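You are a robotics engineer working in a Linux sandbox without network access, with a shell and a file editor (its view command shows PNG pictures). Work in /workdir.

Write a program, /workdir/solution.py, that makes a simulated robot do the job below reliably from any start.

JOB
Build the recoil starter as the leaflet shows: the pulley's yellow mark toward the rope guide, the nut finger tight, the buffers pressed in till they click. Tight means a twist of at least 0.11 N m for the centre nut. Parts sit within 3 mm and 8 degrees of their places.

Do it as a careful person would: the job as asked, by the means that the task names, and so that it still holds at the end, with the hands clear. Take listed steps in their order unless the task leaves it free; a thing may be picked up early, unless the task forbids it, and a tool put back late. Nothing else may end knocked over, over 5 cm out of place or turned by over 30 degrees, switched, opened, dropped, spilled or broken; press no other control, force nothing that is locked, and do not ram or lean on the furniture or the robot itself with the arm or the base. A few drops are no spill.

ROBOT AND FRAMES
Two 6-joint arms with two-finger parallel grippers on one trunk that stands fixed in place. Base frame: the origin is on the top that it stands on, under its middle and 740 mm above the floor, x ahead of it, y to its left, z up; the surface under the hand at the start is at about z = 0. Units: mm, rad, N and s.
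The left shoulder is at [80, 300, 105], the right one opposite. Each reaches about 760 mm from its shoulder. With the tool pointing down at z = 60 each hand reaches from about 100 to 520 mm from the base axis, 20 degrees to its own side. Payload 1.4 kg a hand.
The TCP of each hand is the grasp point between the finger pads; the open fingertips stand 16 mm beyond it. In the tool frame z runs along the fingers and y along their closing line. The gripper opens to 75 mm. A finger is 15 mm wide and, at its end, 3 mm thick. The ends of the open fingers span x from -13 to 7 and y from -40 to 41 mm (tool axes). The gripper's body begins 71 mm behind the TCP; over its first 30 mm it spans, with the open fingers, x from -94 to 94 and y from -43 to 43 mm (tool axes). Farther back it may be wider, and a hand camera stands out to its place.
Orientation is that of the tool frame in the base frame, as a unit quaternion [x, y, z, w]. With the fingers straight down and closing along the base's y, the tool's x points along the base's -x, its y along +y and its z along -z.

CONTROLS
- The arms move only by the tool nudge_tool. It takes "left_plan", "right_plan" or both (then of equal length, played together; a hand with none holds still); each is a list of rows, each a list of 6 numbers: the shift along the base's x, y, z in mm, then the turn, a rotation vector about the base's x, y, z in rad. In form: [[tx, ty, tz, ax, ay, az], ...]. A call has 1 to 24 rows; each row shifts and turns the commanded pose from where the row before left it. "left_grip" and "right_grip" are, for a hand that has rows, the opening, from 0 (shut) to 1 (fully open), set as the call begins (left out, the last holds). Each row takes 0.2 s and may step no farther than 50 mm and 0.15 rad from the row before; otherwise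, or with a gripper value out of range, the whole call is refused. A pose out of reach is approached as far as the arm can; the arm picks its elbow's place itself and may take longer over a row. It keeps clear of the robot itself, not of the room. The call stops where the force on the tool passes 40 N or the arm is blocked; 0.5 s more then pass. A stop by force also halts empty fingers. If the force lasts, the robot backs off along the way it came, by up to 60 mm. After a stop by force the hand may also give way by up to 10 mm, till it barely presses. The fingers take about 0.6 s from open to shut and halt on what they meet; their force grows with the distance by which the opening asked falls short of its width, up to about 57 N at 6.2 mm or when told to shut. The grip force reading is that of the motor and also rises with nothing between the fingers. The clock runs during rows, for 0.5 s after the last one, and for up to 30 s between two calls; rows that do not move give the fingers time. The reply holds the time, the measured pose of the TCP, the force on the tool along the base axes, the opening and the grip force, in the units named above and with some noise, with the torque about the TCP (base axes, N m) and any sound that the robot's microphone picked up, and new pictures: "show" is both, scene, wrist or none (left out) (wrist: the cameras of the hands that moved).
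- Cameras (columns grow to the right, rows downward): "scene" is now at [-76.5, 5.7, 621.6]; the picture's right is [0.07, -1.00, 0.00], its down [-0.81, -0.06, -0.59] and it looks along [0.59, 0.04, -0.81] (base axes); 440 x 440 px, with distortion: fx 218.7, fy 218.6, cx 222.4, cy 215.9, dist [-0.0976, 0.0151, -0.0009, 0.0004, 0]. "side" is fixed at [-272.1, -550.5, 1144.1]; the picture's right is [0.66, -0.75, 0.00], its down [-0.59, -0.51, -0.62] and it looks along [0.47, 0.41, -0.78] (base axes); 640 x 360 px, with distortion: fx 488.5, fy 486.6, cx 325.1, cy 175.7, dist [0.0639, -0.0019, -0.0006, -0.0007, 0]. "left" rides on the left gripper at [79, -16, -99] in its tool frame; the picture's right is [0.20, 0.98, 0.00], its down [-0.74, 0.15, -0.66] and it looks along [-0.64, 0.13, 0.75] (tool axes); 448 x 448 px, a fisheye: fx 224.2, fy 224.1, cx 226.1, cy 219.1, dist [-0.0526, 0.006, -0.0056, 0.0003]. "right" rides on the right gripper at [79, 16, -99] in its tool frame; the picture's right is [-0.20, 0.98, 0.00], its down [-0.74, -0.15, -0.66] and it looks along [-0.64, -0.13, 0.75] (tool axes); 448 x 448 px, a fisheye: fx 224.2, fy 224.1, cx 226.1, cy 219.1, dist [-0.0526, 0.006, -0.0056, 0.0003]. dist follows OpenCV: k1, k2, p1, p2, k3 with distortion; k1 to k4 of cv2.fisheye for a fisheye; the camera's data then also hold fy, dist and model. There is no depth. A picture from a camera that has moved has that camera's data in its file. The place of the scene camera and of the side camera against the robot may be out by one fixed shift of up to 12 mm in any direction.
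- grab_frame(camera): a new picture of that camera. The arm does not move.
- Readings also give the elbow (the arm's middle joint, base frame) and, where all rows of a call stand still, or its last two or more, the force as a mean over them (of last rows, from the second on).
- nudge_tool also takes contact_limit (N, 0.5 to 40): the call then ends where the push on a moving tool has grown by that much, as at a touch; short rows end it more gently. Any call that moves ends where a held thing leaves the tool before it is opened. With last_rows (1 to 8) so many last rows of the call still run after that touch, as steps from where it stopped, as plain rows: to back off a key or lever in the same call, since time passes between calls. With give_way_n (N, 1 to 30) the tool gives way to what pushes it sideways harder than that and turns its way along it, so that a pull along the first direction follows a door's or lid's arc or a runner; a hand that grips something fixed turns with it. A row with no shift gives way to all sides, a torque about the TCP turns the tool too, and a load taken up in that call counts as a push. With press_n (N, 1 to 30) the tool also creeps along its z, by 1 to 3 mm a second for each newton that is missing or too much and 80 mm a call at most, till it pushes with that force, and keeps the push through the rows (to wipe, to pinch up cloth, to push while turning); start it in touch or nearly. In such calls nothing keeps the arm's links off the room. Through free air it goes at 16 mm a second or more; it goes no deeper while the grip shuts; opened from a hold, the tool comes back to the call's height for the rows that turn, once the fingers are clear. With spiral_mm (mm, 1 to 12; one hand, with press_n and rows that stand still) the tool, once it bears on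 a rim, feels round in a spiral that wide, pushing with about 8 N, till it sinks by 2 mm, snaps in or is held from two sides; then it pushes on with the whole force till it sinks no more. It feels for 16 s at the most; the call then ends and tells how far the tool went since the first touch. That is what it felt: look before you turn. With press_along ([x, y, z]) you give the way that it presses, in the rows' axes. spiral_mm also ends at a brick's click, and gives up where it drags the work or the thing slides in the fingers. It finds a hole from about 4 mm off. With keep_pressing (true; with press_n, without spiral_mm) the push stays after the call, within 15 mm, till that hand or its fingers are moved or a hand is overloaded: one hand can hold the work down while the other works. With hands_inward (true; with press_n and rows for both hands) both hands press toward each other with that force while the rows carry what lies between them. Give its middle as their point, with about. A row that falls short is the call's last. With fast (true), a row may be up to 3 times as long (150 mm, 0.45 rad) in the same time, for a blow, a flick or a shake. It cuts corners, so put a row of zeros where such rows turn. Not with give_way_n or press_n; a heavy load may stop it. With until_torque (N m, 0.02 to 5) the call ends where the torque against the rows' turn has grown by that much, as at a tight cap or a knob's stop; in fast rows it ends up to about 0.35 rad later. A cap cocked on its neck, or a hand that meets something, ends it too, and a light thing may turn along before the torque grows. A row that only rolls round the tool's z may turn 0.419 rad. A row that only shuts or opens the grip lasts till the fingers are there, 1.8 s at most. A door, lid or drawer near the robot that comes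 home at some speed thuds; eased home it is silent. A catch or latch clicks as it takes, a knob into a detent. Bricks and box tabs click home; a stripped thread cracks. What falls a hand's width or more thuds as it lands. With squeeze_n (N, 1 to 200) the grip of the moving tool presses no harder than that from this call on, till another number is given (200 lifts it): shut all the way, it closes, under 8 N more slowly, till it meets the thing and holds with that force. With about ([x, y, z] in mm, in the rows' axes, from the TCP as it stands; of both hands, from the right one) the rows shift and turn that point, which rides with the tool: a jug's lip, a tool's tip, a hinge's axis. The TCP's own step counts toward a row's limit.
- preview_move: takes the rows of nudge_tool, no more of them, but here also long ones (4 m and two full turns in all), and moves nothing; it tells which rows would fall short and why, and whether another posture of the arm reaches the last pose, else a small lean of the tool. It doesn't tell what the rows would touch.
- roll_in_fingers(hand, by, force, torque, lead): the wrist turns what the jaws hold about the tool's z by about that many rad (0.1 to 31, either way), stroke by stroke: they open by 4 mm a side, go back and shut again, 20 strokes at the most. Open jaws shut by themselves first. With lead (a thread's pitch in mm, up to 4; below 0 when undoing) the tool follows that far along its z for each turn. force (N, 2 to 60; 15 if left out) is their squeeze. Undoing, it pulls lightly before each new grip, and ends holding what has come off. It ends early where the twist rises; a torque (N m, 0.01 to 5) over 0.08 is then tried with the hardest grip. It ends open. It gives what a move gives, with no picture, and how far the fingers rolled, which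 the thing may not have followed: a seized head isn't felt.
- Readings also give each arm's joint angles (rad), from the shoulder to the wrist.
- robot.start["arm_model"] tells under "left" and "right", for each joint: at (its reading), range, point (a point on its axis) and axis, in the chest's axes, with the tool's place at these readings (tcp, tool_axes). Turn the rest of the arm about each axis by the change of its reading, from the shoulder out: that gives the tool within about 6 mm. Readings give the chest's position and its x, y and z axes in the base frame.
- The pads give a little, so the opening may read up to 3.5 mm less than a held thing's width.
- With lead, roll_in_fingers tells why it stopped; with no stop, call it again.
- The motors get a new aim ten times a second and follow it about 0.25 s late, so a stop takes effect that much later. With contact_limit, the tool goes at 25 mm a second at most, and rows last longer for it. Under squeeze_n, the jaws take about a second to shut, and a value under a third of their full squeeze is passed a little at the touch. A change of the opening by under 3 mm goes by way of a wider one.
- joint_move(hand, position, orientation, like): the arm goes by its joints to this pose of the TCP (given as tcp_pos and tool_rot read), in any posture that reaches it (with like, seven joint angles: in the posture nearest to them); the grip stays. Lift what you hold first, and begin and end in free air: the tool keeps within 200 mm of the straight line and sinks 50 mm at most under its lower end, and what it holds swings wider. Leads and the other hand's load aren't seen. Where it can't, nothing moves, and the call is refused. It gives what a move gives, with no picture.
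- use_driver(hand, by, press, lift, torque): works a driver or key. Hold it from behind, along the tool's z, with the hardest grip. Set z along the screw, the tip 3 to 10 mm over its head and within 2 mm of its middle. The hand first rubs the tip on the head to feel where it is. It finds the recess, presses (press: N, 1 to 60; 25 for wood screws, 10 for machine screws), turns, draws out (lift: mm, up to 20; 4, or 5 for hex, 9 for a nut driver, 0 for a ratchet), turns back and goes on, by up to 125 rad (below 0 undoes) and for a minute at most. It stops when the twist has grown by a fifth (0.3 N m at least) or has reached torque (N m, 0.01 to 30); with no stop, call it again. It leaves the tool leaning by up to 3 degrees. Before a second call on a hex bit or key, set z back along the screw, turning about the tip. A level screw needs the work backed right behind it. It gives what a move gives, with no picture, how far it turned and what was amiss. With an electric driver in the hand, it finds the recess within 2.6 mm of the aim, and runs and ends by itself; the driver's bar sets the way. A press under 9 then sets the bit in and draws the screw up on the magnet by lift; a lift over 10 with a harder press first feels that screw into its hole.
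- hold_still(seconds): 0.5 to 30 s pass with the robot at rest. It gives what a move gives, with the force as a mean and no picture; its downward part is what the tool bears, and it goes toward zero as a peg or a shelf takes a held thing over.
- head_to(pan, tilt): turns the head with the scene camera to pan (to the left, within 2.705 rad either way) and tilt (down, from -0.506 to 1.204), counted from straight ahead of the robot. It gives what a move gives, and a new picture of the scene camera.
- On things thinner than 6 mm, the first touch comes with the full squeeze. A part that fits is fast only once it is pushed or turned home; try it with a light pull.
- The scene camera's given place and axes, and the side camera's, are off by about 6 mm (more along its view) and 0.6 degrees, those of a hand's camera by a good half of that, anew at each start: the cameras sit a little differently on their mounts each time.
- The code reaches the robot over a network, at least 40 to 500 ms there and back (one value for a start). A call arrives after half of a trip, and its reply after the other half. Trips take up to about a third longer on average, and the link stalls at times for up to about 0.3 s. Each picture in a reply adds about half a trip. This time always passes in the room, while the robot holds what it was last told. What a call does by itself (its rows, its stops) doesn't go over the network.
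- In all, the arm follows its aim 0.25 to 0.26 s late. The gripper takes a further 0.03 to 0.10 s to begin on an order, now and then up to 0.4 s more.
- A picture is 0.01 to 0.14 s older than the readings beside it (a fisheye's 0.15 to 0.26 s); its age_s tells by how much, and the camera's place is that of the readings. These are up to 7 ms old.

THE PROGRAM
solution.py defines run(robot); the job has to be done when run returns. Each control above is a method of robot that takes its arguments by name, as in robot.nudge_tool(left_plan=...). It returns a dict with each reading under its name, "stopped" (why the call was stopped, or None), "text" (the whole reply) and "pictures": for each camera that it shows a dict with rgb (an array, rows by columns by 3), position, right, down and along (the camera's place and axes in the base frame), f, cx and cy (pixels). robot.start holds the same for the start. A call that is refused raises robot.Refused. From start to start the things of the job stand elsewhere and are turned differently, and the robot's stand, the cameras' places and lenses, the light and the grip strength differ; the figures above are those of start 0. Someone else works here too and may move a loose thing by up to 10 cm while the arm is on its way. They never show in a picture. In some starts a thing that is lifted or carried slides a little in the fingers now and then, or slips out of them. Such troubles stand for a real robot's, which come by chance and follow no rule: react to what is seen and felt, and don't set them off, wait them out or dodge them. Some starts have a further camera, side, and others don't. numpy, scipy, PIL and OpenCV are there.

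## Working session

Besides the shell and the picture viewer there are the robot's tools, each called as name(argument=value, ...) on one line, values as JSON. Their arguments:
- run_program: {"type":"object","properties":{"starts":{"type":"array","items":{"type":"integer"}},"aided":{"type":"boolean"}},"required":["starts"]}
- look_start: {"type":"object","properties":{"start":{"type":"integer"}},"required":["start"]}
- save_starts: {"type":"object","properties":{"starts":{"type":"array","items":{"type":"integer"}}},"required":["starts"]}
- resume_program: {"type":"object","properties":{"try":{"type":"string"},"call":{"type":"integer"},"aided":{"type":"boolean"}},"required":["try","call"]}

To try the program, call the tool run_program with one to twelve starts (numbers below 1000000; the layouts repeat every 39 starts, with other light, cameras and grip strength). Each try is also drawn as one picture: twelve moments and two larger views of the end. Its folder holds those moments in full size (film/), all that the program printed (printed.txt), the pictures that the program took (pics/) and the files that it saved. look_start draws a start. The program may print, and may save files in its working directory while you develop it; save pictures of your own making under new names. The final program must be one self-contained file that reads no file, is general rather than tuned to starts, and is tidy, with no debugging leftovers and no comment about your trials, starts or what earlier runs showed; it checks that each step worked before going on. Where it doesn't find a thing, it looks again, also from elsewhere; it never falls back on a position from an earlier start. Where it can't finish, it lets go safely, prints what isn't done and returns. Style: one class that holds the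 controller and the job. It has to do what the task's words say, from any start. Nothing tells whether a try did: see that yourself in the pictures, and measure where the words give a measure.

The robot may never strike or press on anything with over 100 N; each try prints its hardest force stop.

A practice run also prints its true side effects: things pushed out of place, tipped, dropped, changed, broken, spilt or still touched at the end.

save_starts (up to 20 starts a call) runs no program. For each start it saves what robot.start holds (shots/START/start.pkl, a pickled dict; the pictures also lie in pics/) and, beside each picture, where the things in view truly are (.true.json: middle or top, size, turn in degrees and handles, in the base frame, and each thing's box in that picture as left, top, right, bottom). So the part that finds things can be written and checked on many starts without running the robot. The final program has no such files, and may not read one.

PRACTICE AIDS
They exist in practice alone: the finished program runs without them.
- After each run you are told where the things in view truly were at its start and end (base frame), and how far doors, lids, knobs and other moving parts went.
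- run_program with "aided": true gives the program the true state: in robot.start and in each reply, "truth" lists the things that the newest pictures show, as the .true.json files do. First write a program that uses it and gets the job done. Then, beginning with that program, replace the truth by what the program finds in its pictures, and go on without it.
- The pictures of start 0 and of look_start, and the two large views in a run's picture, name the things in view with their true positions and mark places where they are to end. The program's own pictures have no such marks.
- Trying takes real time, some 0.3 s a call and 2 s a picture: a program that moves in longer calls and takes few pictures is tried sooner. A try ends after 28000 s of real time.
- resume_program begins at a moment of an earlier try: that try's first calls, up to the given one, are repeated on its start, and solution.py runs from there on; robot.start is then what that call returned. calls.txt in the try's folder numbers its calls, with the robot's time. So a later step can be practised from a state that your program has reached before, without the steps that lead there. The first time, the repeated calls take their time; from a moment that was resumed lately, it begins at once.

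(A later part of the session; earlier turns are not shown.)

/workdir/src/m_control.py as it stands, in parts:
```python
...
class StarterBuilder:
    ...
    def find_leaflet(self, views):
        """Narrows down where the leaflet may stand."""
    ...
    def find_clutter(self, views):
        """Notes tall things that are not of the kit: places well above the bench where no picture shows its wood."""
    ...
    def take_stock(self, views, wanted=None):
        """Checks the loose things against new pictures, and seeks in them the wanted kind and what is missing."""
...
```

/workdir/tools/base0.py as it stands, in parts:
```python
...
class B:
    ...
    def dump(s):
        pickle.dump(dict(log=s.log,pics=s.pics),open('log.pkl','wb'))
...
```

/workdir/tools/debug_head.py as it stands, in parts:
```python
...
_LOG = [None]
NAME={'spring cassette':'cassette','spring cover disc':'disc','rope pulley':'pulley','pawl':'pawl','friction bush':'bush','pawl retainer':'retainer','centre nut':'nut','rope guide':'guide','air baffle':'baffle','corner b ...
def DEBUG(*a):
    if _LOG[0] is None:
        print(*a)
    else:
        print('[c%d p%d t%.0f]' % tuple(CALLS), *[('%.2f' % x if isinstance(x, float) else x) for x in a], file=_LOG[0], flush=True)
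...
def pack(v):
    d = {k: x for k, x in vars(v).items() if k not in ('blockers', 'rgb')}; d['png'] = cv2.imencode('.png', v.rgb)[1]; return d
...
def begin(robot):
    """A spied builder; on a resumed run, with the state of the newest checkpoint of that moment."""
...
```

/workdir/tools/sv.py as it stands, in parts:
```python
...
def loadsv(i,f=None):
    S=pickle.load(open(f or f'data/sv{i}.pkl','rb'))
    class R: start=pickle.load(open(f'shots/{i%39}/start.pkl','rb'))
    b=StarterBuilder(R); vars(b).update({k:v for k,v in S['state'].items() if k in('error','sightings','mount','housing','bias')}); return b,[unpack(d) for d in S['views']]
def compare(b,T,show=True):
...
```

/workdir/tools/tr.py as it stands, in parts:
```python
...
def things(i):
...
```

```bash
cd /workdir && cat src/n_handling.py
```

```text
    def nearer_hand(self, point):
        return min(HANDS, key=lambda hand: abs(np.linalg.norm((point - arm_base(hand))[:2]) - 250) - 40 * (hand == self.working))

    def views_of(self, point, distance, rolls=(-0.9, 0.9), hand=None):
        """Close pictures of a point from two sides."""
        hand, views = hand or self.nearer_hand(point), []
        for roll in sorted(rolls, key=lambda roll: abs(roll - posture_of(hand, self.tool(hand))[5])):
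            for more, pitch in itertools.product((0, 30, 70), (0.1, 0.4)):
                pose = self.viewpoint(hand, point, distance + more, pitch, 0, roll)
                if clearances(self.room(hand), hand_balls(FULL_GAP), pose).min() > 14 and self.try_travel(hand, pose):
                    views.append(self.look(hand))
                    break
        return [self.place_view(view) for view in views]

    def loose(self, kind):
        return [t for t in self.things if t.kind == kind and t.pose is not None and not t.fitted]

    def fitted(self, kind):
        return [t for t in self.things if t.kind == kind and t.fitted]

    def on_shaft(self, pose):
        return np.linalg.norm(pose[:2, 3] - self.housing[:2, 3]) < 5

    def in_housing(self, pose):
        return abs(carry(inverse(self.housing), pose[:3, 3])[:2]).max() < 70

    def lift(self, thing):
        return max(HOVER, STUD_TOP + 12 - carry(thing.pose, BODY[thing.kind].corners)[:, 2].min()) if self.on_shaft(thing.pose) else HOVER

    def locate(self, kind):
        """A loose part of that kind, just now seen from close by; the one last handled, if it can be found."""
        near, self.clue = self.clue, None
        for attempt in range(6):
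            known = sorted(self.loose(kind), key=lambda t: (not self.in_housing(t.pose), -t.score))
            if near is None and known:
                near = middle_of(kind, known[0].pose)
            if near is None:
                self.search(kind, attempt)
                continue
            near = np.r_[near[:2], min(near[2], ground(near, self.floors()) + 20)]
            self.take_stock(self.views_of(near, 45 + 0.5 * BODY[kind].radius + 10 * attempt), kind)
            for thing in sorted(self.loose(kind), key=lambda t: np.linalg.norm(middle_of(kind, t.pose) - near)):
                if thing.fresh and np.linalg.norm((middle_of(kind, thing.pose) - near)[:2]) < 45:
                    DEBUG('located', kind, thing.score, middle_of(kind, thing.pose), 'tilt', tilt_of(thing.pose) / DEG, TRUE(self, kind))
                    return thing
            if len(self.loose(kind)) + len(self.fitted(kind)) < KIND[kind].count:
                self.take_stock(self.views_of(near, 140, (-1.7, 0, 1.7)), kind)
            near = None
        raise Trouble(f"no {kind} is to be found")

    def search(self, kind, attempt):
        """Looks over the whole bench again; in the end also under the baffle."""
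        if attempt > 2 and kind != "baffle" and self.loose("baffle"):
            self.clue = spot = middle_of("baffle", self.loose("baffle")[0].pose)
            self.transfer(self.locate("baffle"), [])
            self.take_stock(self.views_of(spot, 90), kind)
        for hand in sorted(HANDS, key=lambda hand: hand != self.working):
            if not self.loose(kind):
                views = self.views_of(carry(self.housing, FLOOR * Z), 130, [attempt % 3 - 1], hand)
                self.take_stock(views + self.survey(hand, views, 7, 120 + 50 * (attempt % 2)), kind)

    # ------------------------------------------------------------ planning

    def free_spots(self, thing):
        """Clear spots on the bench: near the thing, between the arms, and handy for each arm."""
        points = carry(self.housing, grid((-340, -250), (340, 130), 15.0, 8.0).reshape(-1, 3))
        clear = distances(self.room(None, [thing]), points)[1:].min(0) - BODY[thing.kind].radius
        left, right = (np.linalg.norm((points - arm_base(hand))[:, :2], axis=1) for hand in HANDS)
        between, spots = np.maximum(left, right), []
        cramped = np.where(clear > 8, 3 * np.maximum(75 - clear, 0), np.inf)
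        for way in (np.linalg.norm(points - thing.pose[:3, 3], axis=1), between, between, abs(left - 280), abs(right - 280)):
            best = np.argmin(way + cramped)
            if np.isfinite(cramped[best]):
                spots.append(points[best] * [1, 1, 0])
                cramped[np.linalg.norm(points - points[best], axis=1) < 50] = np.inf
        return spots

    def base(self, kind):
        return self.fitted("pulley")[0].pose if kind == "pawl" else self.housing

    def seats(self, thing):
        """The poses in which such a part is fitted, as far as no other one is there."""
        seats = [self.base(thing.kind) @ seat for seat in SEATS[thing.kind]]
        others = [t for t in self.fitted(thing.kind) + self.loose(thing.kind) if t is not thing]
        return [seat for seat in seats if all(extent(seat, t.pose, 0) > 8 for t in others)]

    def next_seats(self, thing):
        """The last pawl has only its own hole to perch in, so the hole whose perches face the robot is left for it."""
        seats = self.seats(thing)
        return [min(seats, key=lambda seat: seat[:2, 1] @ seat[:2, 3])] if thing.kind == "pawl" else seats

    def perches(self, thing):
        """Where a pawl can stand between two grasps: in a hole of the pulley, with its tail swung out past the stop."""
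        return [seat @ turn(-angle * DEG * Z) for seat in self.seats(thing) for angle in range(56, 165, 12) if thing.kind == "pawl"]

    def plan(self, thing, seats):
        """The first of the transfers that bring a thing to one of the seats or, with none, to another spot."""
        kind, room, turns = thing.kind, self.room(None, [thing]), symmetries(thing.kind)
        holds = list(itertools.product(HANDS, GRASPS[kind]))
        in_part = np.array([turns @ grasp.pose for grasp in GRASPS[kind]])
        sunk = carry(thing.pose, BODY[kind].corners)[:, 2].min() - ground(middle_of(kind, thing.pose), self.floors(kind))
        places, tools, costs, gaps = [], ([], []), ([], []), {}

        def add(pose, role):
            places.append((pose, role))
            lift, margin = (self.lift(thing), 0.02) if len(places) == 1 else (max(HOVER, (KIND[kind].entry + 12) * (role != "bench")), 0.05)
            for k, poses in enumerate((pose @ in_part, leaving(kind, role, pose, pose @ in_part))):
                tools[k].append(np.vstack([poses, poses]))
                cost = np.vstack([strain(hand, poses, lift, self.error[hand], margin) for hand in HANDS]) + (role == "perch")
                cost += [[grasp.cost * (1 if role == "bench" else 4) if k else TRANSFER] for _, grasp in holds]
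                steep = tools[k][-1][..., 2, 2] < -0.7
                costs[k].append(np.where(steep | (role != "bench") if k else steep & (role != "seat"), cost, np.inf))

        def search(goals):
            least = [np.array([cost.min(1) for cost in side]) for side in costs]
            while True:
                total, chain = cheapest_chain(*least, goals)
                steps = [(k, place, hold, costs[k][place][hold].argmin())
                         for source, hold, target in chain for k, place in enumerate((source, target))]
                unchecked = [step for step in steps if step not in gaps]
                if not unchecked:
                    return total, steps
                for k, place, hold, way in unchecked:
                    cost, gaps[k, place, hold, way] = crowding(room, tools[k][place][hold, way], holds[hold][1].width, k)
                    costs[k][place][hold, way] += cost
                    least[k][place, hold] = costs[k][place][hold].min()

        thing.pose = shift(z=-sunk * (abs(sunk) < 3 and not self.in_housing(thing.pose))) @ thing.pose
        add(thing.pose, "bench")
        for role, poses in (("seat", seats), ("perch", seats and self.perches(thing))):
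            for pose in poses:
                add(pose, role)
        goals = range(1, len(seats) + 1)
        total, steps = search(goals) if seats else (np.inf, [])
        if total > (len(steps) + 1) * TRANSFER * 0.8:
            for spot, rest in itertools.product(self.free_spots(thing), KIND[kind].stands):
                for yaw in headings(kind, rest, 30 * DEG):
                    add(resting(kind, rest, yaw, spot), "bench")
            total, steps = search(goals or [k for k, (pose, _) in enumerate(places) if extent(pose, thing.pose, 0) > 40 + BODY[kind].radius])
        DEBUG('plan', kind, total, [(holds[h][0][0], int(p), places[p][1][0], int(h) % len(in_part), (posture_of(holds[h][0], tools[k][p][h, w])[3:] / DEG).round().astype(int).tolist(), gaps[k, p, h, w]) for k, p, h, w in steps])
        if not steps:
            raise NoWay(f"there is no way to take the {kind}")
        (_, _, hold, way), (_, place, _, other_way) = steps[:2]
        hand, grasp = holds[hold]
        spin = turns[other_way] @ inverse(turns[way])
        return SimpleNamespace(hand=hand, grasp=turns[way] @ grasp.pose, width=grasp.width, gaps=[gaps[step] for step in steps[:2]],
                               target=tools[1][place][hold, other_way] @ inverse(turns[way] @ grasp.pose),
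                               rest=places[place][0] @ spin, role=places[place][1], base=self.base(kind))

    # ------------------------------------------------------------ handling

    def others(self, *without):
        """What can hide a part in a close picture."""
        return [(HOUSING, self.housing), (SHAFT, self.housing)] + [
            (BODY[t.kind], t.pose) for t in self.things if t.fitted and not any(t is other for other in without)]

    def grip(self, thing, way):
        """Takes hold of a thing. Gives the pose in which a last look has shown it."""
        hand, body = way.hand, BODY[thing.kind]
        self.travel(hand, shift(z=HOVER) @ thing.pose @ way.grasp, way.gaps[0])
        view = self.look(hand)
        seen = max((fit(body, shift(x, y) @ thing.pose, [view], spread(2, 2, 0.3, 0.3, 0.3, 2), (5, 4, 3, 2, 1.5),
                        self.others(thing), thing.pose) for x, y in [(0, 0), *2 * np.array(CORNERS)]), key=lambda f: f.score)
        DEBUG('hover', seen.score, seen.count, step_between(thing.pose, seen.pose) / UNITS)
        if seen.score < 0.5 * thing.score:
            raise Trouble(f"the {thing.kind} is no longer in its place")
        self.descend(hand, seen.pose @ way.grasp, (15, 8), np.clip((way.gaps[0] - way.width) / 7, 0.7, 2))
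        self.descend(hand, seen.pose @ way.grasp, (0,), 2.5)
        in_tool = inverse(self.tool(hand)) @ seen.pose
        self.set_gap(hand, 0, squeeze_n=SQUEEZE)
        DEBUG('gripped', self.gap(hand), self.reply[hand + '_grip_force'], step_between(inverse(way.grasp), in_tool) / UNITS)
        in_tool[1, 3] = inverse(way.grasp)[1, 3]
        if not max(way.width - 4.5, 1) < self.gap(hand) < way.width + 2:
            self.let_go(hand, way.gaps[0])
            raise Trouble(f"the fingers have missed the {thing.kind}")
        self.held = SimpleNamespace(part=thing, hand=hand, pose=in_tool, gap=self.gap(hand), width=way.width)
        return seen.pose

    def swing(self, hand, pose, grasp, angle, **options):
        """Takes the tool round the axis of a part that stands in that pose."""
        angles = np.linspace(0, angle, int(abs(angle) / 0.14) + 2)[1:]
        return self.send(hand, [self.to_read(hand, pose @ turn(a * Z) @ grasp) for a in angles], **options)

    def twist(self, thing, seat):
        """Turns a part, without lifting it, till it stands as the seat does."""
        way = self.plan(thing, [seat])
        if way.role != "seat":
            raise NoWay(f"there is no way to turn the {thing.kind}")
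        pose = self.grip(thing, way)
        angle = step_between(thing.pose, seat)[5]
        self.swing(way.hand, pose, way.grasp, angle)
        self.move_with_pawls(thing, thing.pose @ turn(angle * Z))
        self.let_go(way.hand, way.gaps[1])
        self.look(way.hand)

    def rise(self, hand, height):
        self.move(hand, within_reach(hand, posture_of(hand, shift(z=height) @ self.tool(hand)), 0.01, self.error[hand]), stride=10)

    def let_go(self, hand, gap):
        self.held = None
        self.set_gap(hand, gap)
        self.rise(hand, HOVER)

    def check_hold(self):
        """Looks how the part lies in the fingers."""
        held = self.held
        view = self.look(held.hand)
        in_tool = SimpleNamespace(**vars(view))
        back = inverse(view.tool)
        in_tool.pose, in_tool.blockers = back @ view.pose, [(body, back @ pose) for body, pose in view.blockers]
        seen = fit_in_hand(held.part.kind, held.pose, in_tool, [(body, back @ pose) for body, pose in self.others(held.part)])
        DEBUG('in hand', seen.score, seen.count, step_between(held.pose, seen.pose) / UNITS, 'gap', self.gap(held.hand))
        held.pose = seen.pose
        return view

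    def set_down(self, way):
        """Lays the held part on the bench."""
        hand, thing = way.hand, self.held.part
        goal = way.target @ inverse(self.held.pose)
        self.travel(hand, shift(z=HOVER) @ goal)
        self.descend(hand, goal, (6,), 4)
        self.move(hand, shift(z=self.lower(hand, goal, 0)) @ goal)
        self.let_go(hand, way.gaps[1])
        thing.pose, self.clue = way.rest, middle_of(thing.kind, way.rest)

    def put_away(self):
        """After a step that has failed: lays a held part down where it came from or on a free spot, and lifts the hand."""
        held = self.held
        if not held or self.gap(held.hand) < 1:
            if held:
                held.part.pose = None
            if self.working:
                self.let_go(self.working, max(self.gap(self.working), 24))
            return
        hand, thing = held.hand, held.part
        poses = [thing.pose] * (not self.in_housing(thing.pose))
        poses += [resting(thing.kind, thing.pose - shift(*thing.pose[:3, 3]) + np.eye(4), yaw, spot)
                  for spot in self.free_spots(thing) for yaw in np.arange(0, 360, 30) * DEG]
        if self.in_housing(self.tool(hand)):
            self.rise(hand, max(TRAVEL_HEIGHT - self.tool(hand)[2, 3], 0))
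        for pose in poses:
            tool = pose @ inverse(held.pose)
            cost, gap = crowding(self.room(None, [thing]), shift(z=2) @ tool, held.width, True)
            if np.isfinite(cost + strain(hand, tool, HOVER, self.error[hand], 0.01)):
                self.set_down(SimpleNamespace(hand=hand, target=pose, rest=pose, gaps=(gap, gap)))
                return
        raise NoWay(f"there is no place to lay down the {thing.kind}")

    def insert(self, way):
        """Lowers the held part into its place, trying beside it where it is held up. Gives the tool's pose there."""
        hand, kind, up = way.hand, self.held.part.kind, way.target[:3, 2] / way.target[2, 2]
        height, leaning = KIND[kind].entry + KIND[kind].drop - (way.target - way.rest)[2, 3], np.hypot(*up[:2]) > 0.2
        if leaning:
            self.travel(hand, shift(z=60) @ way.target @ inverse(self.held.pose))
            self.check_hold()
        self.travel(hand, shift(z=height + 16) @ way.target @ inverse(self.held.pose))
        tried, clicks, slack = 0, self.clicks, 1.5 if leaning else 2.5
        for _ in range(len(FEELERS)):
            if tried % 2 == 0:
                target = self.check_hold().drift @ self.base(kind) @ inverse(way.base) @ way.target
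            goal = shift(*FEELERS[tried]) @ target @ inverse(self.held.pose)
            self.descend(hand, goal, (height + 7, height + 2.5), 0.6, up)
            reached = self.lower(hand, goal, -0.3, up, 8) if leaning else self.lower(hand, goal)
            DEBUG('insert', kind, *FEELERS[tried], reached)
            home = reached < slack
            if kind == "buffer" and reached < 5:
                for push in (13, 18, 24, 32):
                    if self.clicks == clicks:
                        self.move(hand, shift(z=reached - push) @ goal, stride=4)
                reached = -self.lag(hand, goal)[2]
                home = self.clicks > clicks or (reached < slack and tried > 1)
                DEBUG('pressed', reached, self.clicks - clicks)
            self.move(hand, shift(z=reached + (1 if home else 12)) @ goal, stride=6)
            if home:
                return shift(z=reached) @ goal
            tried, height = (tried + 1) * (reached > height - 5), reached
        raise Trouble(f"the {kind} does not go into its place")

    def release(self, way, tool):
        """Lets go of the inserted part. Fingers that lie over and under a pawl slide off along its tail."""
        hand, thing = way.hand, self.held.part
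        thing.pose = self.base(thing.kind) @ inverse(way.base) @ way.rest
        self.clue = middle_of(thing.kind, thing.pose)
        if abs(way.target[2, 2]) > 0.98:
            self.let_go(hand, way.gaps[1])
            return
        self.held = None
        self.set_gap(hand, way.width + 5)
        along = 22 * unit((way.target[:3, 1] - 0.1 * tool[:3, 2]) * [1, 1, 0])
        self.move(hand, shift(*along + 5 * Z) @ tool, stride=5)
        self.move(hand, shift(*along - 20 * tool[:3, 2] + HOVER * Z) @ tool)

    def wrench_way(self, nut):
        """The grasp with which the nut can be turned farthest, and the headings of the nut between which that is."""
        room, yaws, options = self.room(None, [nut]), np.arange(0, 720, 5) * DEG, []
        for hand, grasp in itertools.product(HANDS, GRASPS["nut"][:len(SLANTS)]):
            tools = np.array([self.housing @ SEATS["nut"][0] @ turn(yaw * Z) @ grasp.pose for yaw in yaws])
            easy = strain(hand, tools, HOVER, self.error[hand], 0.1) < 0.9
            easy &= self.joints(hand, tools)[:, 3] < PITCH_LIMIT
            easy[easy] = [clearances(room, hand_balls(26), tool).min() > 1 for tool in tools[easy]]
            for (run,) in patches(easy)[:1]:
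                options.append((grasp.cost * 5 - min((np.ptp(yaws[run]) - INCH) // FLAT, 3) - 0.3 * (hand == self.working),
                                SimpleNamespace(hand=hand, grasp=grasp.pose, width=grasp.width, gaps=(26, 26), span=yaws[run[[0, -1]]])))
        DEBUG('wrench', sorted((round(float(c), 2), w.hand, int(np.ptp(w.span) / DEG)) for c, w in options)[:2])
        return min(options, key=lambda option: option[0])[1]

    def twisting(self, hand):
        """The mean torque against a clockwise turn."""
        readings = []
        for _ in range(3):
            self.send(hand, [])
            readings.append(self.reply[hand + "_torque"][2])
        return np.mean(readings)

    def tighten(self, nut):
        """Runs the nut down its thread, stroke by stroke, and inches on from where it binds till it is tight."""
        way = self.wrench_way(nut)
        hand, (end, start) = way.hand, way.span
        flats = heading(nut.pose[:, 0]) - heading(self.housing[:, 0])
        yaw, height = start - (start - flats) % FLAT, min(middle_of("nut", nut.pose)[2] - 6 - NUT_SEAT, THREAD)
        nut.pose = self.housing @ shift(z=NUT_SEAT + max(height, 0)) @ turn(yaw * Z)
        axis = shift(*(self.grip(nut, way) - nut.pose)[:2, 3]) @ self.housing
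        self.held, frictions, binding = None, [], False

        def standing(press=0.0):
            return axis @ shift(z=NUT_SEAT + max(height, 0) - press) @ turn(yaw * Z)

        while height > -0.5 * THREAD:
            if yaw - end < INCH:
                self.move(hand, standing() @ way.grasp, gap=way.gaps[0], rest=2)
                back = (start - yaw) // FLAT * FLAT
                self.swing(hand, standing(), way.grasp, back)
                yaw += back
                self.trim(hand, self.lag(hand, standing() @ way.grasp))
                self.move(hand, standing() @ way.grasp, gap=0, rest=5)
            if self.gap(hand) < 10:
                raise Trouble("the fingers have lost the nut")
            turned, guard = (-INCH, {}) if binding else (end - yaw, {"until_torque": TIGHT})
            stopped = self.swing(hand, standing(3), way.grasp, turned, squeeze_n=200, **guard)
            if stopped:
                now = heading((inverse(axis) @ self.tool(hand) @ inverse(way.grasp))[:, 0])
                turned = wrapped(now - yaw - turned / 2) + turned / 2
            yaw, height = yaw + turned, height + LEAD * min(turned, -0.3) / (2 * np.pi)
            torque = self.twisting(hand) if binding else self.reply[hand + "_torque"][2]
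            twist = torque - np.median(frictions or [0.04])
            DEBUG('stroke', stopped, turned / DEG, height, 'gap', self.gap(hand), twist, self.reply[hand + '_wrist_force'], self.lag(hand, standing() @ way.grasp) / UNITS)
            if binding and twist > TIGHT - 0.02:
                self.move(hand, self.tool(hand))
                self.let_go(hand, way.gaps[1])
                nut.pose, self.tight = standing(), True
                return
            if not (binding or stopped):
                frictions.append(torque)
            binding = bool(stopped) or twist > 0.3 * TIGHT
        raise Trouble("the nut does not get tight")
```

```bash
cd /workdir && cat src/p_job.py src/z_main.py; cat tools/debug_head.py; cat mains/prep.py mains/t6.py; cat lg; cat tools/sv.py
```

```text
    # ------------------------------------------------------------ the job

    def transfer(self, thing, seats):
        """Takes a thing one stage toward one of the seats or, with none, to another spot."""
        way = self.plan(thing, seats)
        self.grip(thing, way)
        self.rise(way.hand, self.lift(thing))
        if way.role == "bench":
            self.set_down(way)
        else:
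            self.release(way, self.insert(way))

    def neighbours(self, thing):
        """The other loose parts, nearest first, each with the distance of its middle from the thing, seen from above."""
        room, found = room_of([(BULK[thing.kind], thing.pose)]), []
        for other in (t for kind in SEATS for t in self.loose(kind) if t is not thing and not self.in_housing(t.pose)):
            plumb = np.linspace(middle_of(other.kind, other.pose) * [1, 1, 0], top_of(other.kind, other.pose), 12)
            found.append((distances(room, plumb).min() - 60 * (other.kind == "baffle"), other))
        return sorted(found, key=lambda pair: pair[0])

    def set_aside(self, other, thing):
        self.clue = middle_of(other.kind, other.pose)
        spot = middle_of(thing.kind, thing.pose)
        self.transfer(self.locate(other.kind), [])
        self.clue = spot

    def advance(self, thing):
        """Moves a part on toward its seat, after clearing away what lies on it or leaves the fingers no room."""
        neighbours = self.neighbours(thing)
        for distance, other in neighbours:
            if distance < 5 and BODY[other.kind].radius < BODY[thing.kind].radius:
                with contextlib.suppress(NoWay):
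                    return self.set_aside(other, thing)
        try:
            return self.transfer(thing, self.next_seats(thing))
        except NoWay:
            for distance, other in neighbours:
                if distance < 70 and not self.held:
                    with contextlib.suppress(NoWay):
                        return self.set_aside(other, thing)
            raise

    def misfit(self, thing):
        """The free seat nearest to a thing, in the thing's own symmetry, and the step from there to the thing."""
        seat = min((seat @ spin for seat in self.seats(thing) for spin in symmetries(thing.kind)),
                   key=lambda pose: extent(pose, thing.pose, 5))
        return seat, step_between(seat, thing.pose)

    def fit_next(self, kind):
        """Looks at a loose part of that kind. Counts it as fitted if it sits right, and otherwise does what it needs next."""
        DEBUG(CK(self))
        thing = self.locate(kind)
        seat, off = self.misfit(thing)
        DEBUG('   misfit', kind, off / UNITS)
        if np.linalg.norm(off[:2]) > 2.6 or not -4 - THREAD * (kind == "nut") < off[2] < 2 or np.linalg.norm(off[3:5]) > 7 * DEG:
            self.advance(thing)
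        elif kind == "nut" and not (self.tight and off[2] < 2 - THREAD):
            self.tighten(thing)
        elif KIND[kind].order > 4 or abs(off[5]) < 4 * DEG:
            thing.pose, thing.fitted = seat @ turn(off[5] * Z), True
        elif kind == "pulley":
            self.twist(thing, seat)
        else:
            self.advance(thing)

    def true_pulley(self):
        """Turns the pulley back if work on it has turned its mark away from the notch."""
        for pulley in self.fitted("pulley"):
            seat = self.housing @ SEATS["pulley"][0]
            if abs(step_between(seat, pulley.pose)[5]) > 3 * DEG:
                self.views_of(top_of("pulley", seat), 60, [0.0])
                if abs(step_between(seat, pulley.pose)[5]) > 2.5 * DEG:
                    with contextlib.suppress(NoWay):
                        self.twist(pulley, seat)

    def fit_all(self, kind):
        troubles = 0
        for _ in range(12 * KIND[kind].count):
            if len(self.fitted(kind)) == KIND[kind].count:
                return
            try:
                self.fit_next(kind)
                if kind in ("pawl", "bush", "retainer", "nut"):
                    self.true_pulley()
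            except Trouble as trouble:
                DEBUG('TROUBLE', trouble)
                troubles += 1
                if troubles > 3 + KIND[kind].count:
                    raise trouble
                self.recover()
        raise Trouble(f"the {kind} does not come to sit right")

    def recover(self):
        for _ in range(3):
            with contextlib.suppress(Trouble):
                return self.put_away()
        raise Trouble("the hand cannot be freed")

    def prepare(self):
        """Calibrates both arms on the housing and finds the parts."""
        for hand in HANDS:
            self.park(hand, 0)
            self.park(hand)
        first, views = self.find_housing(), []
        for hand in (first, OTHER[first]):
            views += self.calibrate(hand)
            views += self.survey(hand, views, 7, 170)
        views = [self.place_view(view) for view in views]
        DEBUG(SURVEY(self, views))
        self.find_leaflet(views)
        self.take_stock(views)
        self.find_clutter(views)

    def assemble(self):
        for kind in SEATS:
            self.fit_all(kind)
            if kind == "pawl" and not self.fitted("bush"):
                for pawl in self.fitted(kind):
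                    pawl.fitted = False
                self.fit_all(kind)

    def run(self):
        try:
            DEBUG(RESUME(self))
            self.prepare()
            self.assemble()
        except (Trouble, self.robot.Refused) as trouble:
            missing = [kind for kind in SEATS if len(self.fitted(kind)) < KIND[kind].count]
            print(f"Not finished: {trouble}. Still to be fitted: {', '.join(missing)}.")
            with contextlib.suppress(Trouble):
                self.recover()
        if self.working:
            with contextlib.suppress(Trouble):
                self.park(self.working)


def run(robot):
    StarterBuilder(robot).run()
import pickle, time, traceback, glob, os
np.set_printoptions(precision=2, suppress=True, linewidth=200)
UNITS = np.array([1, 1, 1, DEG, DEG, DEG])
CALLS = [0, 0, 0.0]
_LOG = [None]
NAME={'spring cassette':'cassette','spring cover disc':'disc','rope pulley':'pulley','pawl':'pawl','friction bush':'bush','pawl retainer':'retainer','centre nut':'nut','rope guide':'guide','air baffle':'baffle','corner buffer':'buffer','shim board':'shim board','starter parts board':'parts board'}
def DEBUG(*a):
    if _LOG[0] is None:
        print(*a)
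    else:
        print('[c%d p%d t%.0f]' % tuple(CALLS), *[('%.2f' % x if isinstance(x, float) else x) for x in a], file=_LOG[0], flush=True)
class Spy:
    def __init__(s, robot):
        s.r = robot; s.start = robot.start; s.Refused = robot.Refused; s.last_truth = robot.start.get('truth'); _LOG[0] = open('log.txt', 'w'); s.raw = open('raw.txt', 'w')
    def __getattr__(s, name):
        def f(**k):
            o = getattr(s.r, name)(**k); CALLS[0] += 1; CALLS[1] += len(o.get('pictures') or {}); CALLS[2] = o.get('time_s', CALLS[2])
            s.last_truth = o.get('truth')
            print('#', CALLS[0], name, {a: (np.round(np.sum(b, 0), 2).tolist(), len(b)) if 'plan' in a else b for a, b in k.items()}, file=s.raw); print(o.get('text'), file=s.raw, flush=True)
            return o
        return f
def pack(v):
    d = {k: x for k, x in vars(v).items() if k not in ('blockers', 'rgb')}; d['png'] = cv2.imencode('.png', v.rgb)[1]; return d
def unpack(d):
    v = SimpleNamespace(**d); v.rgb = cv2.imdecode(v.png, 1); del v.png
    v.blockers = [(FINGER[side], v.tool @ shift(y=side * v.gap / 2)) for side in (-1, 1)]; return v
def CK(b, tag=''):
    state = {k: x for k, x in vars(b).items() if k not in ('robot', 'reply', 'snapshot', 'views')}
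    pickle.dump(dict(state=state, calls=list(CALLS)), open('ck_%d_%.1f.pkl' % (CALLS[0], CALLS[2]), 'wb'))
    return 'CK %s cpu %.0f' % (tag, time.process_time())
def begin(robot):
    """A spied builder; on a resumed run, with the state of the newest checkpoint of that moment."""
    R = Spy(robot); t = robot.start['time_s']; b = StarterBuilder(R)
    if t > 0:
        import base64, zlib; f = min(SAVED, key=lambda k: abs(k - t)); S = pickle.loads(zlib.decompress(base64.b64decode(SAVED[f])))
        vars(b).update(S['state']); CALLS[:] = S['calls']; DEBUG('resumed', f)
    snap = b.snapshot
    def snapshot(h):
        v = snap(h); v.truth = R.last_truth; v.call = CALLS[0]
        with open('views.pkl', 'ab') as o:
            d = pack(v); d['png'] = cv2.imencode('.webp', v.rgb, [cv2.IMWRITE_WEBP_QUALITY, 101])[1] if 0 else None
            d.update(n=len(R.shots), housing=b.housing); pickle.dump(d, o)
        R.shots.append(v); return v
    R.shots = []; b.snapshot = snapshot
    return R, b, t > 0
def TRUE(b, kind):
    return [(t['centre'], t['yaw'], t['tilt']) for t in (getattr(b.robot, 'last_truth', None) or []) if NAME.get(t['name']) == kind]

def prepare(b):
    V = []
    for h in HANDS: b.park(h, 0); b.park(h)
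    first = b.find_housing()
    for h in (first, OTHER[first]):
        V += b.calibrate(h); V += b.survey(h, V, 7, 170)
        DEBUG(h, (b.error[h] - USUAL_ERROR) / ERROR_SIZE)
    V = [b.place_view(v) for v in V]
    pickle.dump(dict(views=[pack(v) for v in V], state={k: x for k, x in vars(b).items() if k not in ('robot', 'reply', 'snapshot')}), open('survey.pkl', 'wb'))
    b.find_leaflet(V); b.take_stock(V); DEBUG(CK(b))
def run(robot):
    R, b, resumed = begin(robot); b.calibrated = resumed
    try:
        nut = b.loose('nut')[0]; nut.pose = b.housing @ shift(z=NUT_SEAT)
        nut = b.locate('nut'); way = b.wrench_way(nut); h, (end, start) = way.hand, way.span
        flats = heading(nut.pose[:, 0]) - heading(b.housing[:, 0]); yaw = start - (start - flats) % FLAT
        nut.pose = b.housing @ shift(z=NUT_SEAT) @ turn(yaw * Z); P = b.grip(nut, way); P = shift(*(P - nut.pose)[:2, 3]) @ nut.pose
        for k in range(3):
            b.swing(h, P, way.grasp, -FLAT); b.set_gap(h, 26); b.swing(h, P @ turn(-FLAT * Z), way.grasp, FLAT)
            b.trim(h, b.lag(h, P @ way.grasp)); b.move(h, P @ way.grasp, gap=0, rest=5, squeeze_n=200)
        for a in [20, 35, 45] + list(range(50, 112, 3)):
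            st = b.move(h, P @ turn(-a * DEG * Z) @ way.grasp, rest=1); T = [b.reply[h + '_torque']]
            for k in range(2): b.send(h, [], rest=1); T.append(b.reply[h + '_torque'])
            DEBUG(a, st, 'gap', b.gap(h), b.reply[h + '_grip_force'], np.mean(T, 0), b.lag(h, P @ turn(-a * DEG * Z) @ way.grasp) / UNITS, b.snapshot(h) and TRUE(b, 'nut')[0][1])
    except Exception: print(traceback.format_exc()[-400:])
#!/bin/bash
# ./lg RUN START [from-call]
grep -v 'cand\|  housing' /workdir/runs/$(printf %03d $1)_start$2/log.txt | awk -v c=${3:-0} '{n=substr($1,3)+0; if (n>=c) print}' | sed 's/array//g; s/; the commanded pose is now the measured one//; s/stopped in row [0-9]* ([a-z]* hand): the/STOP/; s/np.float64//g; s/  */ /g; s/, /,/g; s/\.0\b//g; s/ p[0-9]* t[0-9]*\]/]/' | cut -c1-${W:-170}
from dev import *
from tr import things
SV=[0,1,2,3,6,12,16,21,26,27,31,33]
NAME={'spring cassette':'cassette','spring cover disc':'disc','rope pulley':'pulley','pawl':'pawl','friction bush':'bush','pawl retainer':'retainer','centre nut':'nut','rope guide':'guide','air baffle':'baffle','corner buffer':'buffer','shim board':'shim board','starter parts board':'parts board'}
def loadsv(i,f=None):
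    S=pickle.load(open(f or f'data/sv{i}.pkl','rb'))
    class R: start=pickle.load(open(f'shots/{i%39}/start.pkl','rb'))
    b=StarterBuilder(R); vars(b).update({k:v for k,v in S['state'].items() if k in('error','sightings','mount','housing','bias')}); return b,[unpack(d) for d in S['views']]
def compare(b,T,show=True):
    T=[t for t in T if t['name'] in NAME]; A=[];B=[]
    def near(t,f=lambda p:p):
        c=[(np.linalg.norm(f(middle_of(x.kind,x.pose))[:2]-t['centre'][:2]),k) for k,x in enumerate(b.things) if x.kind==NAME[t['name']] and x.pose is not None]
        return b.things[min(c)[1]] if c and min(c)[0]<35 else None
    for t in T:
        x=near(t)
        if x: A.append(middle_of(x.kind,x.pose)[:2]); B.append(t['centre'][:2])
    M=cv2.estimateAffinePartial2D(np.float32(A),np.float32(B),ransacReprojThreshold=3)[0]; f=lambda p:np.r_[M@np.r_[p[:2],1],p[2]]; out=[]
    for t in T:
        x=near(t,f); k=NAME[t['name']]
        if not x: out.append('MISS-%s%s'%(k,[round(y.score,2) for y in b.things if y.kind==k and y.pose is not None])); continue
        d=f(middle_of(k,x.pose))-t['centre']; ti=tilt_of(x.pose)/DEG; tt=t['tilt']
        if KIND[k].reversible: ti,tt=min(ti,180-ti),min(tt,180-tt)
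        dy=wrapped(heading(x.pose[:,0])+heading(M[:,0])-t['yaw']*DEG,2*np.pi/KIND[k].order)/DEG if tt<10 and KIND[k].order<24 else 0
        bad=np.linalg.norm(d)>3 or abs(ti-tt)>4 or abs(dy)>4
        out.append('%s%02d'%(k[:3],x.score*100)+('<%s t%.0f/%d y%.0f>'%(d.round().astype(int),ti,tt,dy) if bad else ''))
    return ' '.join(out)
if __name__=='__main__':
    import dev; dev._LOG[0]=open('v/log.txt','w')
    for i in map(int,sys.argv[1:]) if sys.argv[1:] else SV:
        b,V=loadsv(i); t=time.time(); DEBUG('START',i); b.find_leaflet(V); b.take_stock(V); print(i,'%.0fs'%(time.time()-t),compare(b,things(i%39)),flush=True)
```

```bash
cd /workdir && cat >> tools/debug_head.py <<'E'
def SURVEY(b, V):
    pickle.dump(dict(views=[pack(v) for v in V], state={k: x for k, x in vars(b).items() if k not in ('robot', 'reply', 'snapshot', 'prepare')}), open('survey.pkl', 'wb'))
    return 'survey saved'
E
sed -i "s/if k not in ('robot', 'reply', 'snapshot', 'views')/if k not in ('robot', 'reply', 'snapshot', 'views', 'prepare')/" tools/debug_head.py
sed -i '/DEBUG(RESUME(self))/d' src/p_job.py
cat > mains/full.py <<'E'

def run(robot):
    R, b, resumed = begin(robot)
    if resumed: b.prepare = lambda: None
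    try: b.run()
    except Exception: print(traceback.format_exc()[-700:]); DEBUG(traceback.format_exc())
    DEBUG('END', [(t.kind, t.fitted) for t in b.things if not t.fitted], 'cpu', time.process_time())
E
./build mains/full.py; cat tools/dev.py | head -30; cat tools/tr.py; cat py
cat > /tmp/cl.py <<'E'
from sv import *
import dev
for i in map(int,sys.argv[1:]):
    dev._LOG[0]=open('v/log.txt','w')
    b,V=loadsv(i); t=time.time(); b.find_leaflet(V); b.take_stock(V); print(i,'%.0fs'%(time.time()-t),compare(b,things(i%39)),flush=True)
    dev._LOG[0]=None; t=time.time(); b.find_clutter(V); print('   %.0fs'%(time.time()-t),[(p[:2,3],np.array(bl[0][3:5])*2) for bl,p in b.clutter]); print('   true',[(t['name'],t['centre'],t['size']) for t in things(i%39) if t['name'] not in NAME and t['size'][2]>30 and t['size'][0]<200])
E
(./py /tmp/cl.py 0 1 2 > /tmp/a.txt 2>&1 &) ; ./py /tmp/cl.py 3 6 12; sleep 5; cat /tmp/a.txt
```

```text
2026 solution.py
import sys,glob,pickle,os
sys.path.insert(0,'/workdir/tools')
_src=''.join(open(f).read() for f in sorted(glob.glob('/workdir/src/[a-y]_*.py'))); open('/tmp/allsrc.py','w').write(_src); exec(compile(_src,'/tmp/allsrc.py','exec'))
exec(open('/workdir/tools/debug_head.py').read())
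import cam
from cam import save,lab
def overlay(view,body,pose,half=None,n=300,others=(),extra=()):
    c=pixels(view,carry(pose,body.middle))
    if half is None: half=max(12,1.15*np.abs(pixels(view,carry(pose,body.corners))-c).max())
    s=n/(2*half); M=np.array([[s,0,n/2-s*c[0]],[0,s,n/2-s*c[1]]])
    im=cv2.warpAffine(view.rgb,M,(n,n),flags=cv2.INTER_CUBIC)
    im=np.ascontiguousarray((255*(im/255.)**0.75).astype(np.uint8))
    for b,p in [(body,pose)]+list(extra):
        e=b.edges[outline(view,b,p,others)]
        for u in pixels(view,carry(p,e[:,0])): cv2.circle(im,tuple(np.int32((u*s+M[:,2])*16)),10,(0,255,255),-1,cv2.LINE_AA,4)
    return im
def ringfit(body,poses,views,key=None,reach=2):
    G={}
    for v,pose in zip(views,poses):
        i=outline(v,body,pose); e=body.edges[i]
        if len(e)<4: continue
        uv,nm,g=drawn(v,e,pose); off,cl=edge_offsets(v,uv,nm,reach,body.colour); g=g@pose[:3,:3]
        for ee,gg,o,c,pt in zip(e,g,off,cl,body.painted[i]):
            out=unit((ee[2]+ee[3])*[1,1,0]) if not pt else ee[3]
            k=(key(ee[0]) if key else round(float(np.hypot(*ee[0,:2])),0),'side' if abs(ee[1,2])>0.3 else str(round(ee[0,2],1)),'paint' if pt else '')
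            G.setdefault(k,[]).append((gg@out,gg[2],o,c))
    for k in sorted(G):
        a=np.array(G[k]); w=a[:,3].copy()
        if len(a)<8: continue
        for it in range(8):
import json, pickle, numpy as np
def things(i):
    T={}
    for c in ['scene','left','right','side']:
        try:
            for t in json.load(open(f'/workdir/shots/{i}/pics/000_{c}.true.json'))['things']:
                T[(t['name'],tuple(t.get('centre',())))]=t
        except FileNotFoundError: pass
    return [T[k] for k in sorted(T)]
#!/bin/bash
cd /workdir; OMP_NUM_THREADS=1 OPENBLAS_NUM_THREADS=1 PYTHONPATH=$PYTHONPATH:/workdir/tools exec python3 "$@"
3 23s baf76 nut53<[0 1 0] t0/0 y-9> buf53<[ 0 -1 -4] t0/180 y0> buf65 buf59 buf61 bus45<[ 0 -1  1] t77/90 y0> paw59 paw59 ret63 gui46 pul64 cas57 dis68
clutter [653.4  906.17] [102.  72.] 0.0
clutter [29.34 12.21] [63.64 72.12] 1.0
clutter [311.4  876.19] [38.18 38.18] 0.0
clutter [ 66.86 298.71] [29.7  42.43] 1.0
   0s [(array([653.4 , 906.17]), array([112.,  82.])), (array([311.4 , 876.19]), array([48.18, 48.18]))]
   true []
6 27s baf73 nut51<[0 0 0] t0/0 y-7> buf76 buf64 buf55 buf77 bus35<[-1  1  1] t90/0 y0> paw69 paw70 ret69 gui53 pul65 cas67 dis75 par82<[ 0 -1 -3] t1/0 y0>
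clutter [ 2.66 -1.1 ] [80.61 80.61] 1.0
clutter [-133.94  -10.28] [25.46 63.64] 0.0
clutter [  46.35 -291.04] [42.43 29.7 ] 1.0
clutter [-156.22 -296.58] [54. 30.] 0.0
clutter [ 50.6  301.44] [46.67 29.7 ] 1.0
clutter [ 178.37 -598.34] [29.7  33.94] 0.0
   1s [(array([-133.94,  -10.28]), array([35.46, 73.64])), (array([-156.22, -296.58]), array([64., 40.])), (array([ 178.37, -598.34]), array([39.7 , 43.94]))]
   true []
12 26s baf71 nut39<[-5 -3  2] t90/90 y0> buf54 buf78 buf66 buf66 bus36 paw55 paw69 ret68 gui43 pul59 shi46 cas58 dis67
clutter [-165.06   47.07] [46.67 38.18] 0.0
clutter [ 210.91 -402.12] [42.43 42.43] 0.0
clutter [ 47.36 314.53] [29.7 29.7] 1.0
clutter [30.05 -3.5 ] [21.21 29.7 ] 1.0
clutter [-143.19 -357.88] [21.21 21.21] 0.0
clutter [  63.65 -282.43] [21.21 21.21] 1.0
clutter [  36.69 -300.49] [16.97 16.97] 1.0
   1s [(array([-165.06,   47.07]), array([56.67, 48.18])), (array([ 210.91, -402.12]), array([52.43, 52.43])), (array([-143.19, -357.88]), array([31.21, 31.21]))]
   true []
0 23s baf73 nut57 buf61 buf64 buf54 buf76 bus33 paw60 paw69 ret51 gui47 pul60 shi45 cas58 dis69 par73<[ 0  0 -4] t0/0 y-0>
clutter [ 269.99 -414.17] [38.18 55.15] 0.0
clutter [31.15 -0.13] [42.43 29.7 ] 1.0
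clutter [ 58.66 313.2 ] [21.21 21.21] 1.0
   1s [(array([ 269.99, -414.17]), array([48.18, 65.15]))]
   true []
1 24s baf64 nut45 buf60 buf83 buf66 buf69 MISS-bush[] paw50 paw46 ret43 gui46 pul58 cas61 dis48 par82<[ 1  0 -3] t0/0 y0>
clutter [637.54 403.73] [102.  84.] 0.0
clutter [ 264.91 -652.91] [ 80.61 127.28] 0.0
clutter [-17.75  -0.4 ] [60. 30.] 1.0
clutter [  66.16 -295.3 ] [42.43 33.94] 1.0
clutter [ -88.35 -437.68] [21.21 29.7 ] 0.0
clutter [-126.34 -341.28] [16.97 16.97] 0.0
   1s [(array([637.54, 403.73]), array([112.,  94.])), (array([ 264.91, -652.91]), array([ 90.61, 137.28])), (array([ -88.35, -437.68]), array([31.21, 39.7 ])), (array([-126.34, -341.28]), array([26.97, 26.97]))]
   true []
2 26s baf70 nut54 buf46 buf47 buf50 buf53 bus36 paw62 paw71 ret45 gui47 pul63 shi47 cas61 dis70
clutter [ 253.02 -430.01] [37.09 78.3 ] 0.0
clutter [ 37.47 315.22] [25.46 21.21] 1.0
clutter [22.33 16.8 ] [16.97 16.97] 1.0
   1s [(array([ 253.02, -430.01]), array([47.09, 88.3 ]))]
   true []
```

```bash
cd /workdir && cat > /tmp/a.py <<'E'
from sv import *
for i in (0,2,12,6):
    print(i,[(t['name'],t.get('centre') or t.get('top'),t['size'],t.get('yaw')) for t in things(i) if t['name'] not in NAME and (i==0 or 'barrel' in t['name'])])
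E
./py /tmp/a.py
```

```text
0 []
2 []
12 []
6 []
```

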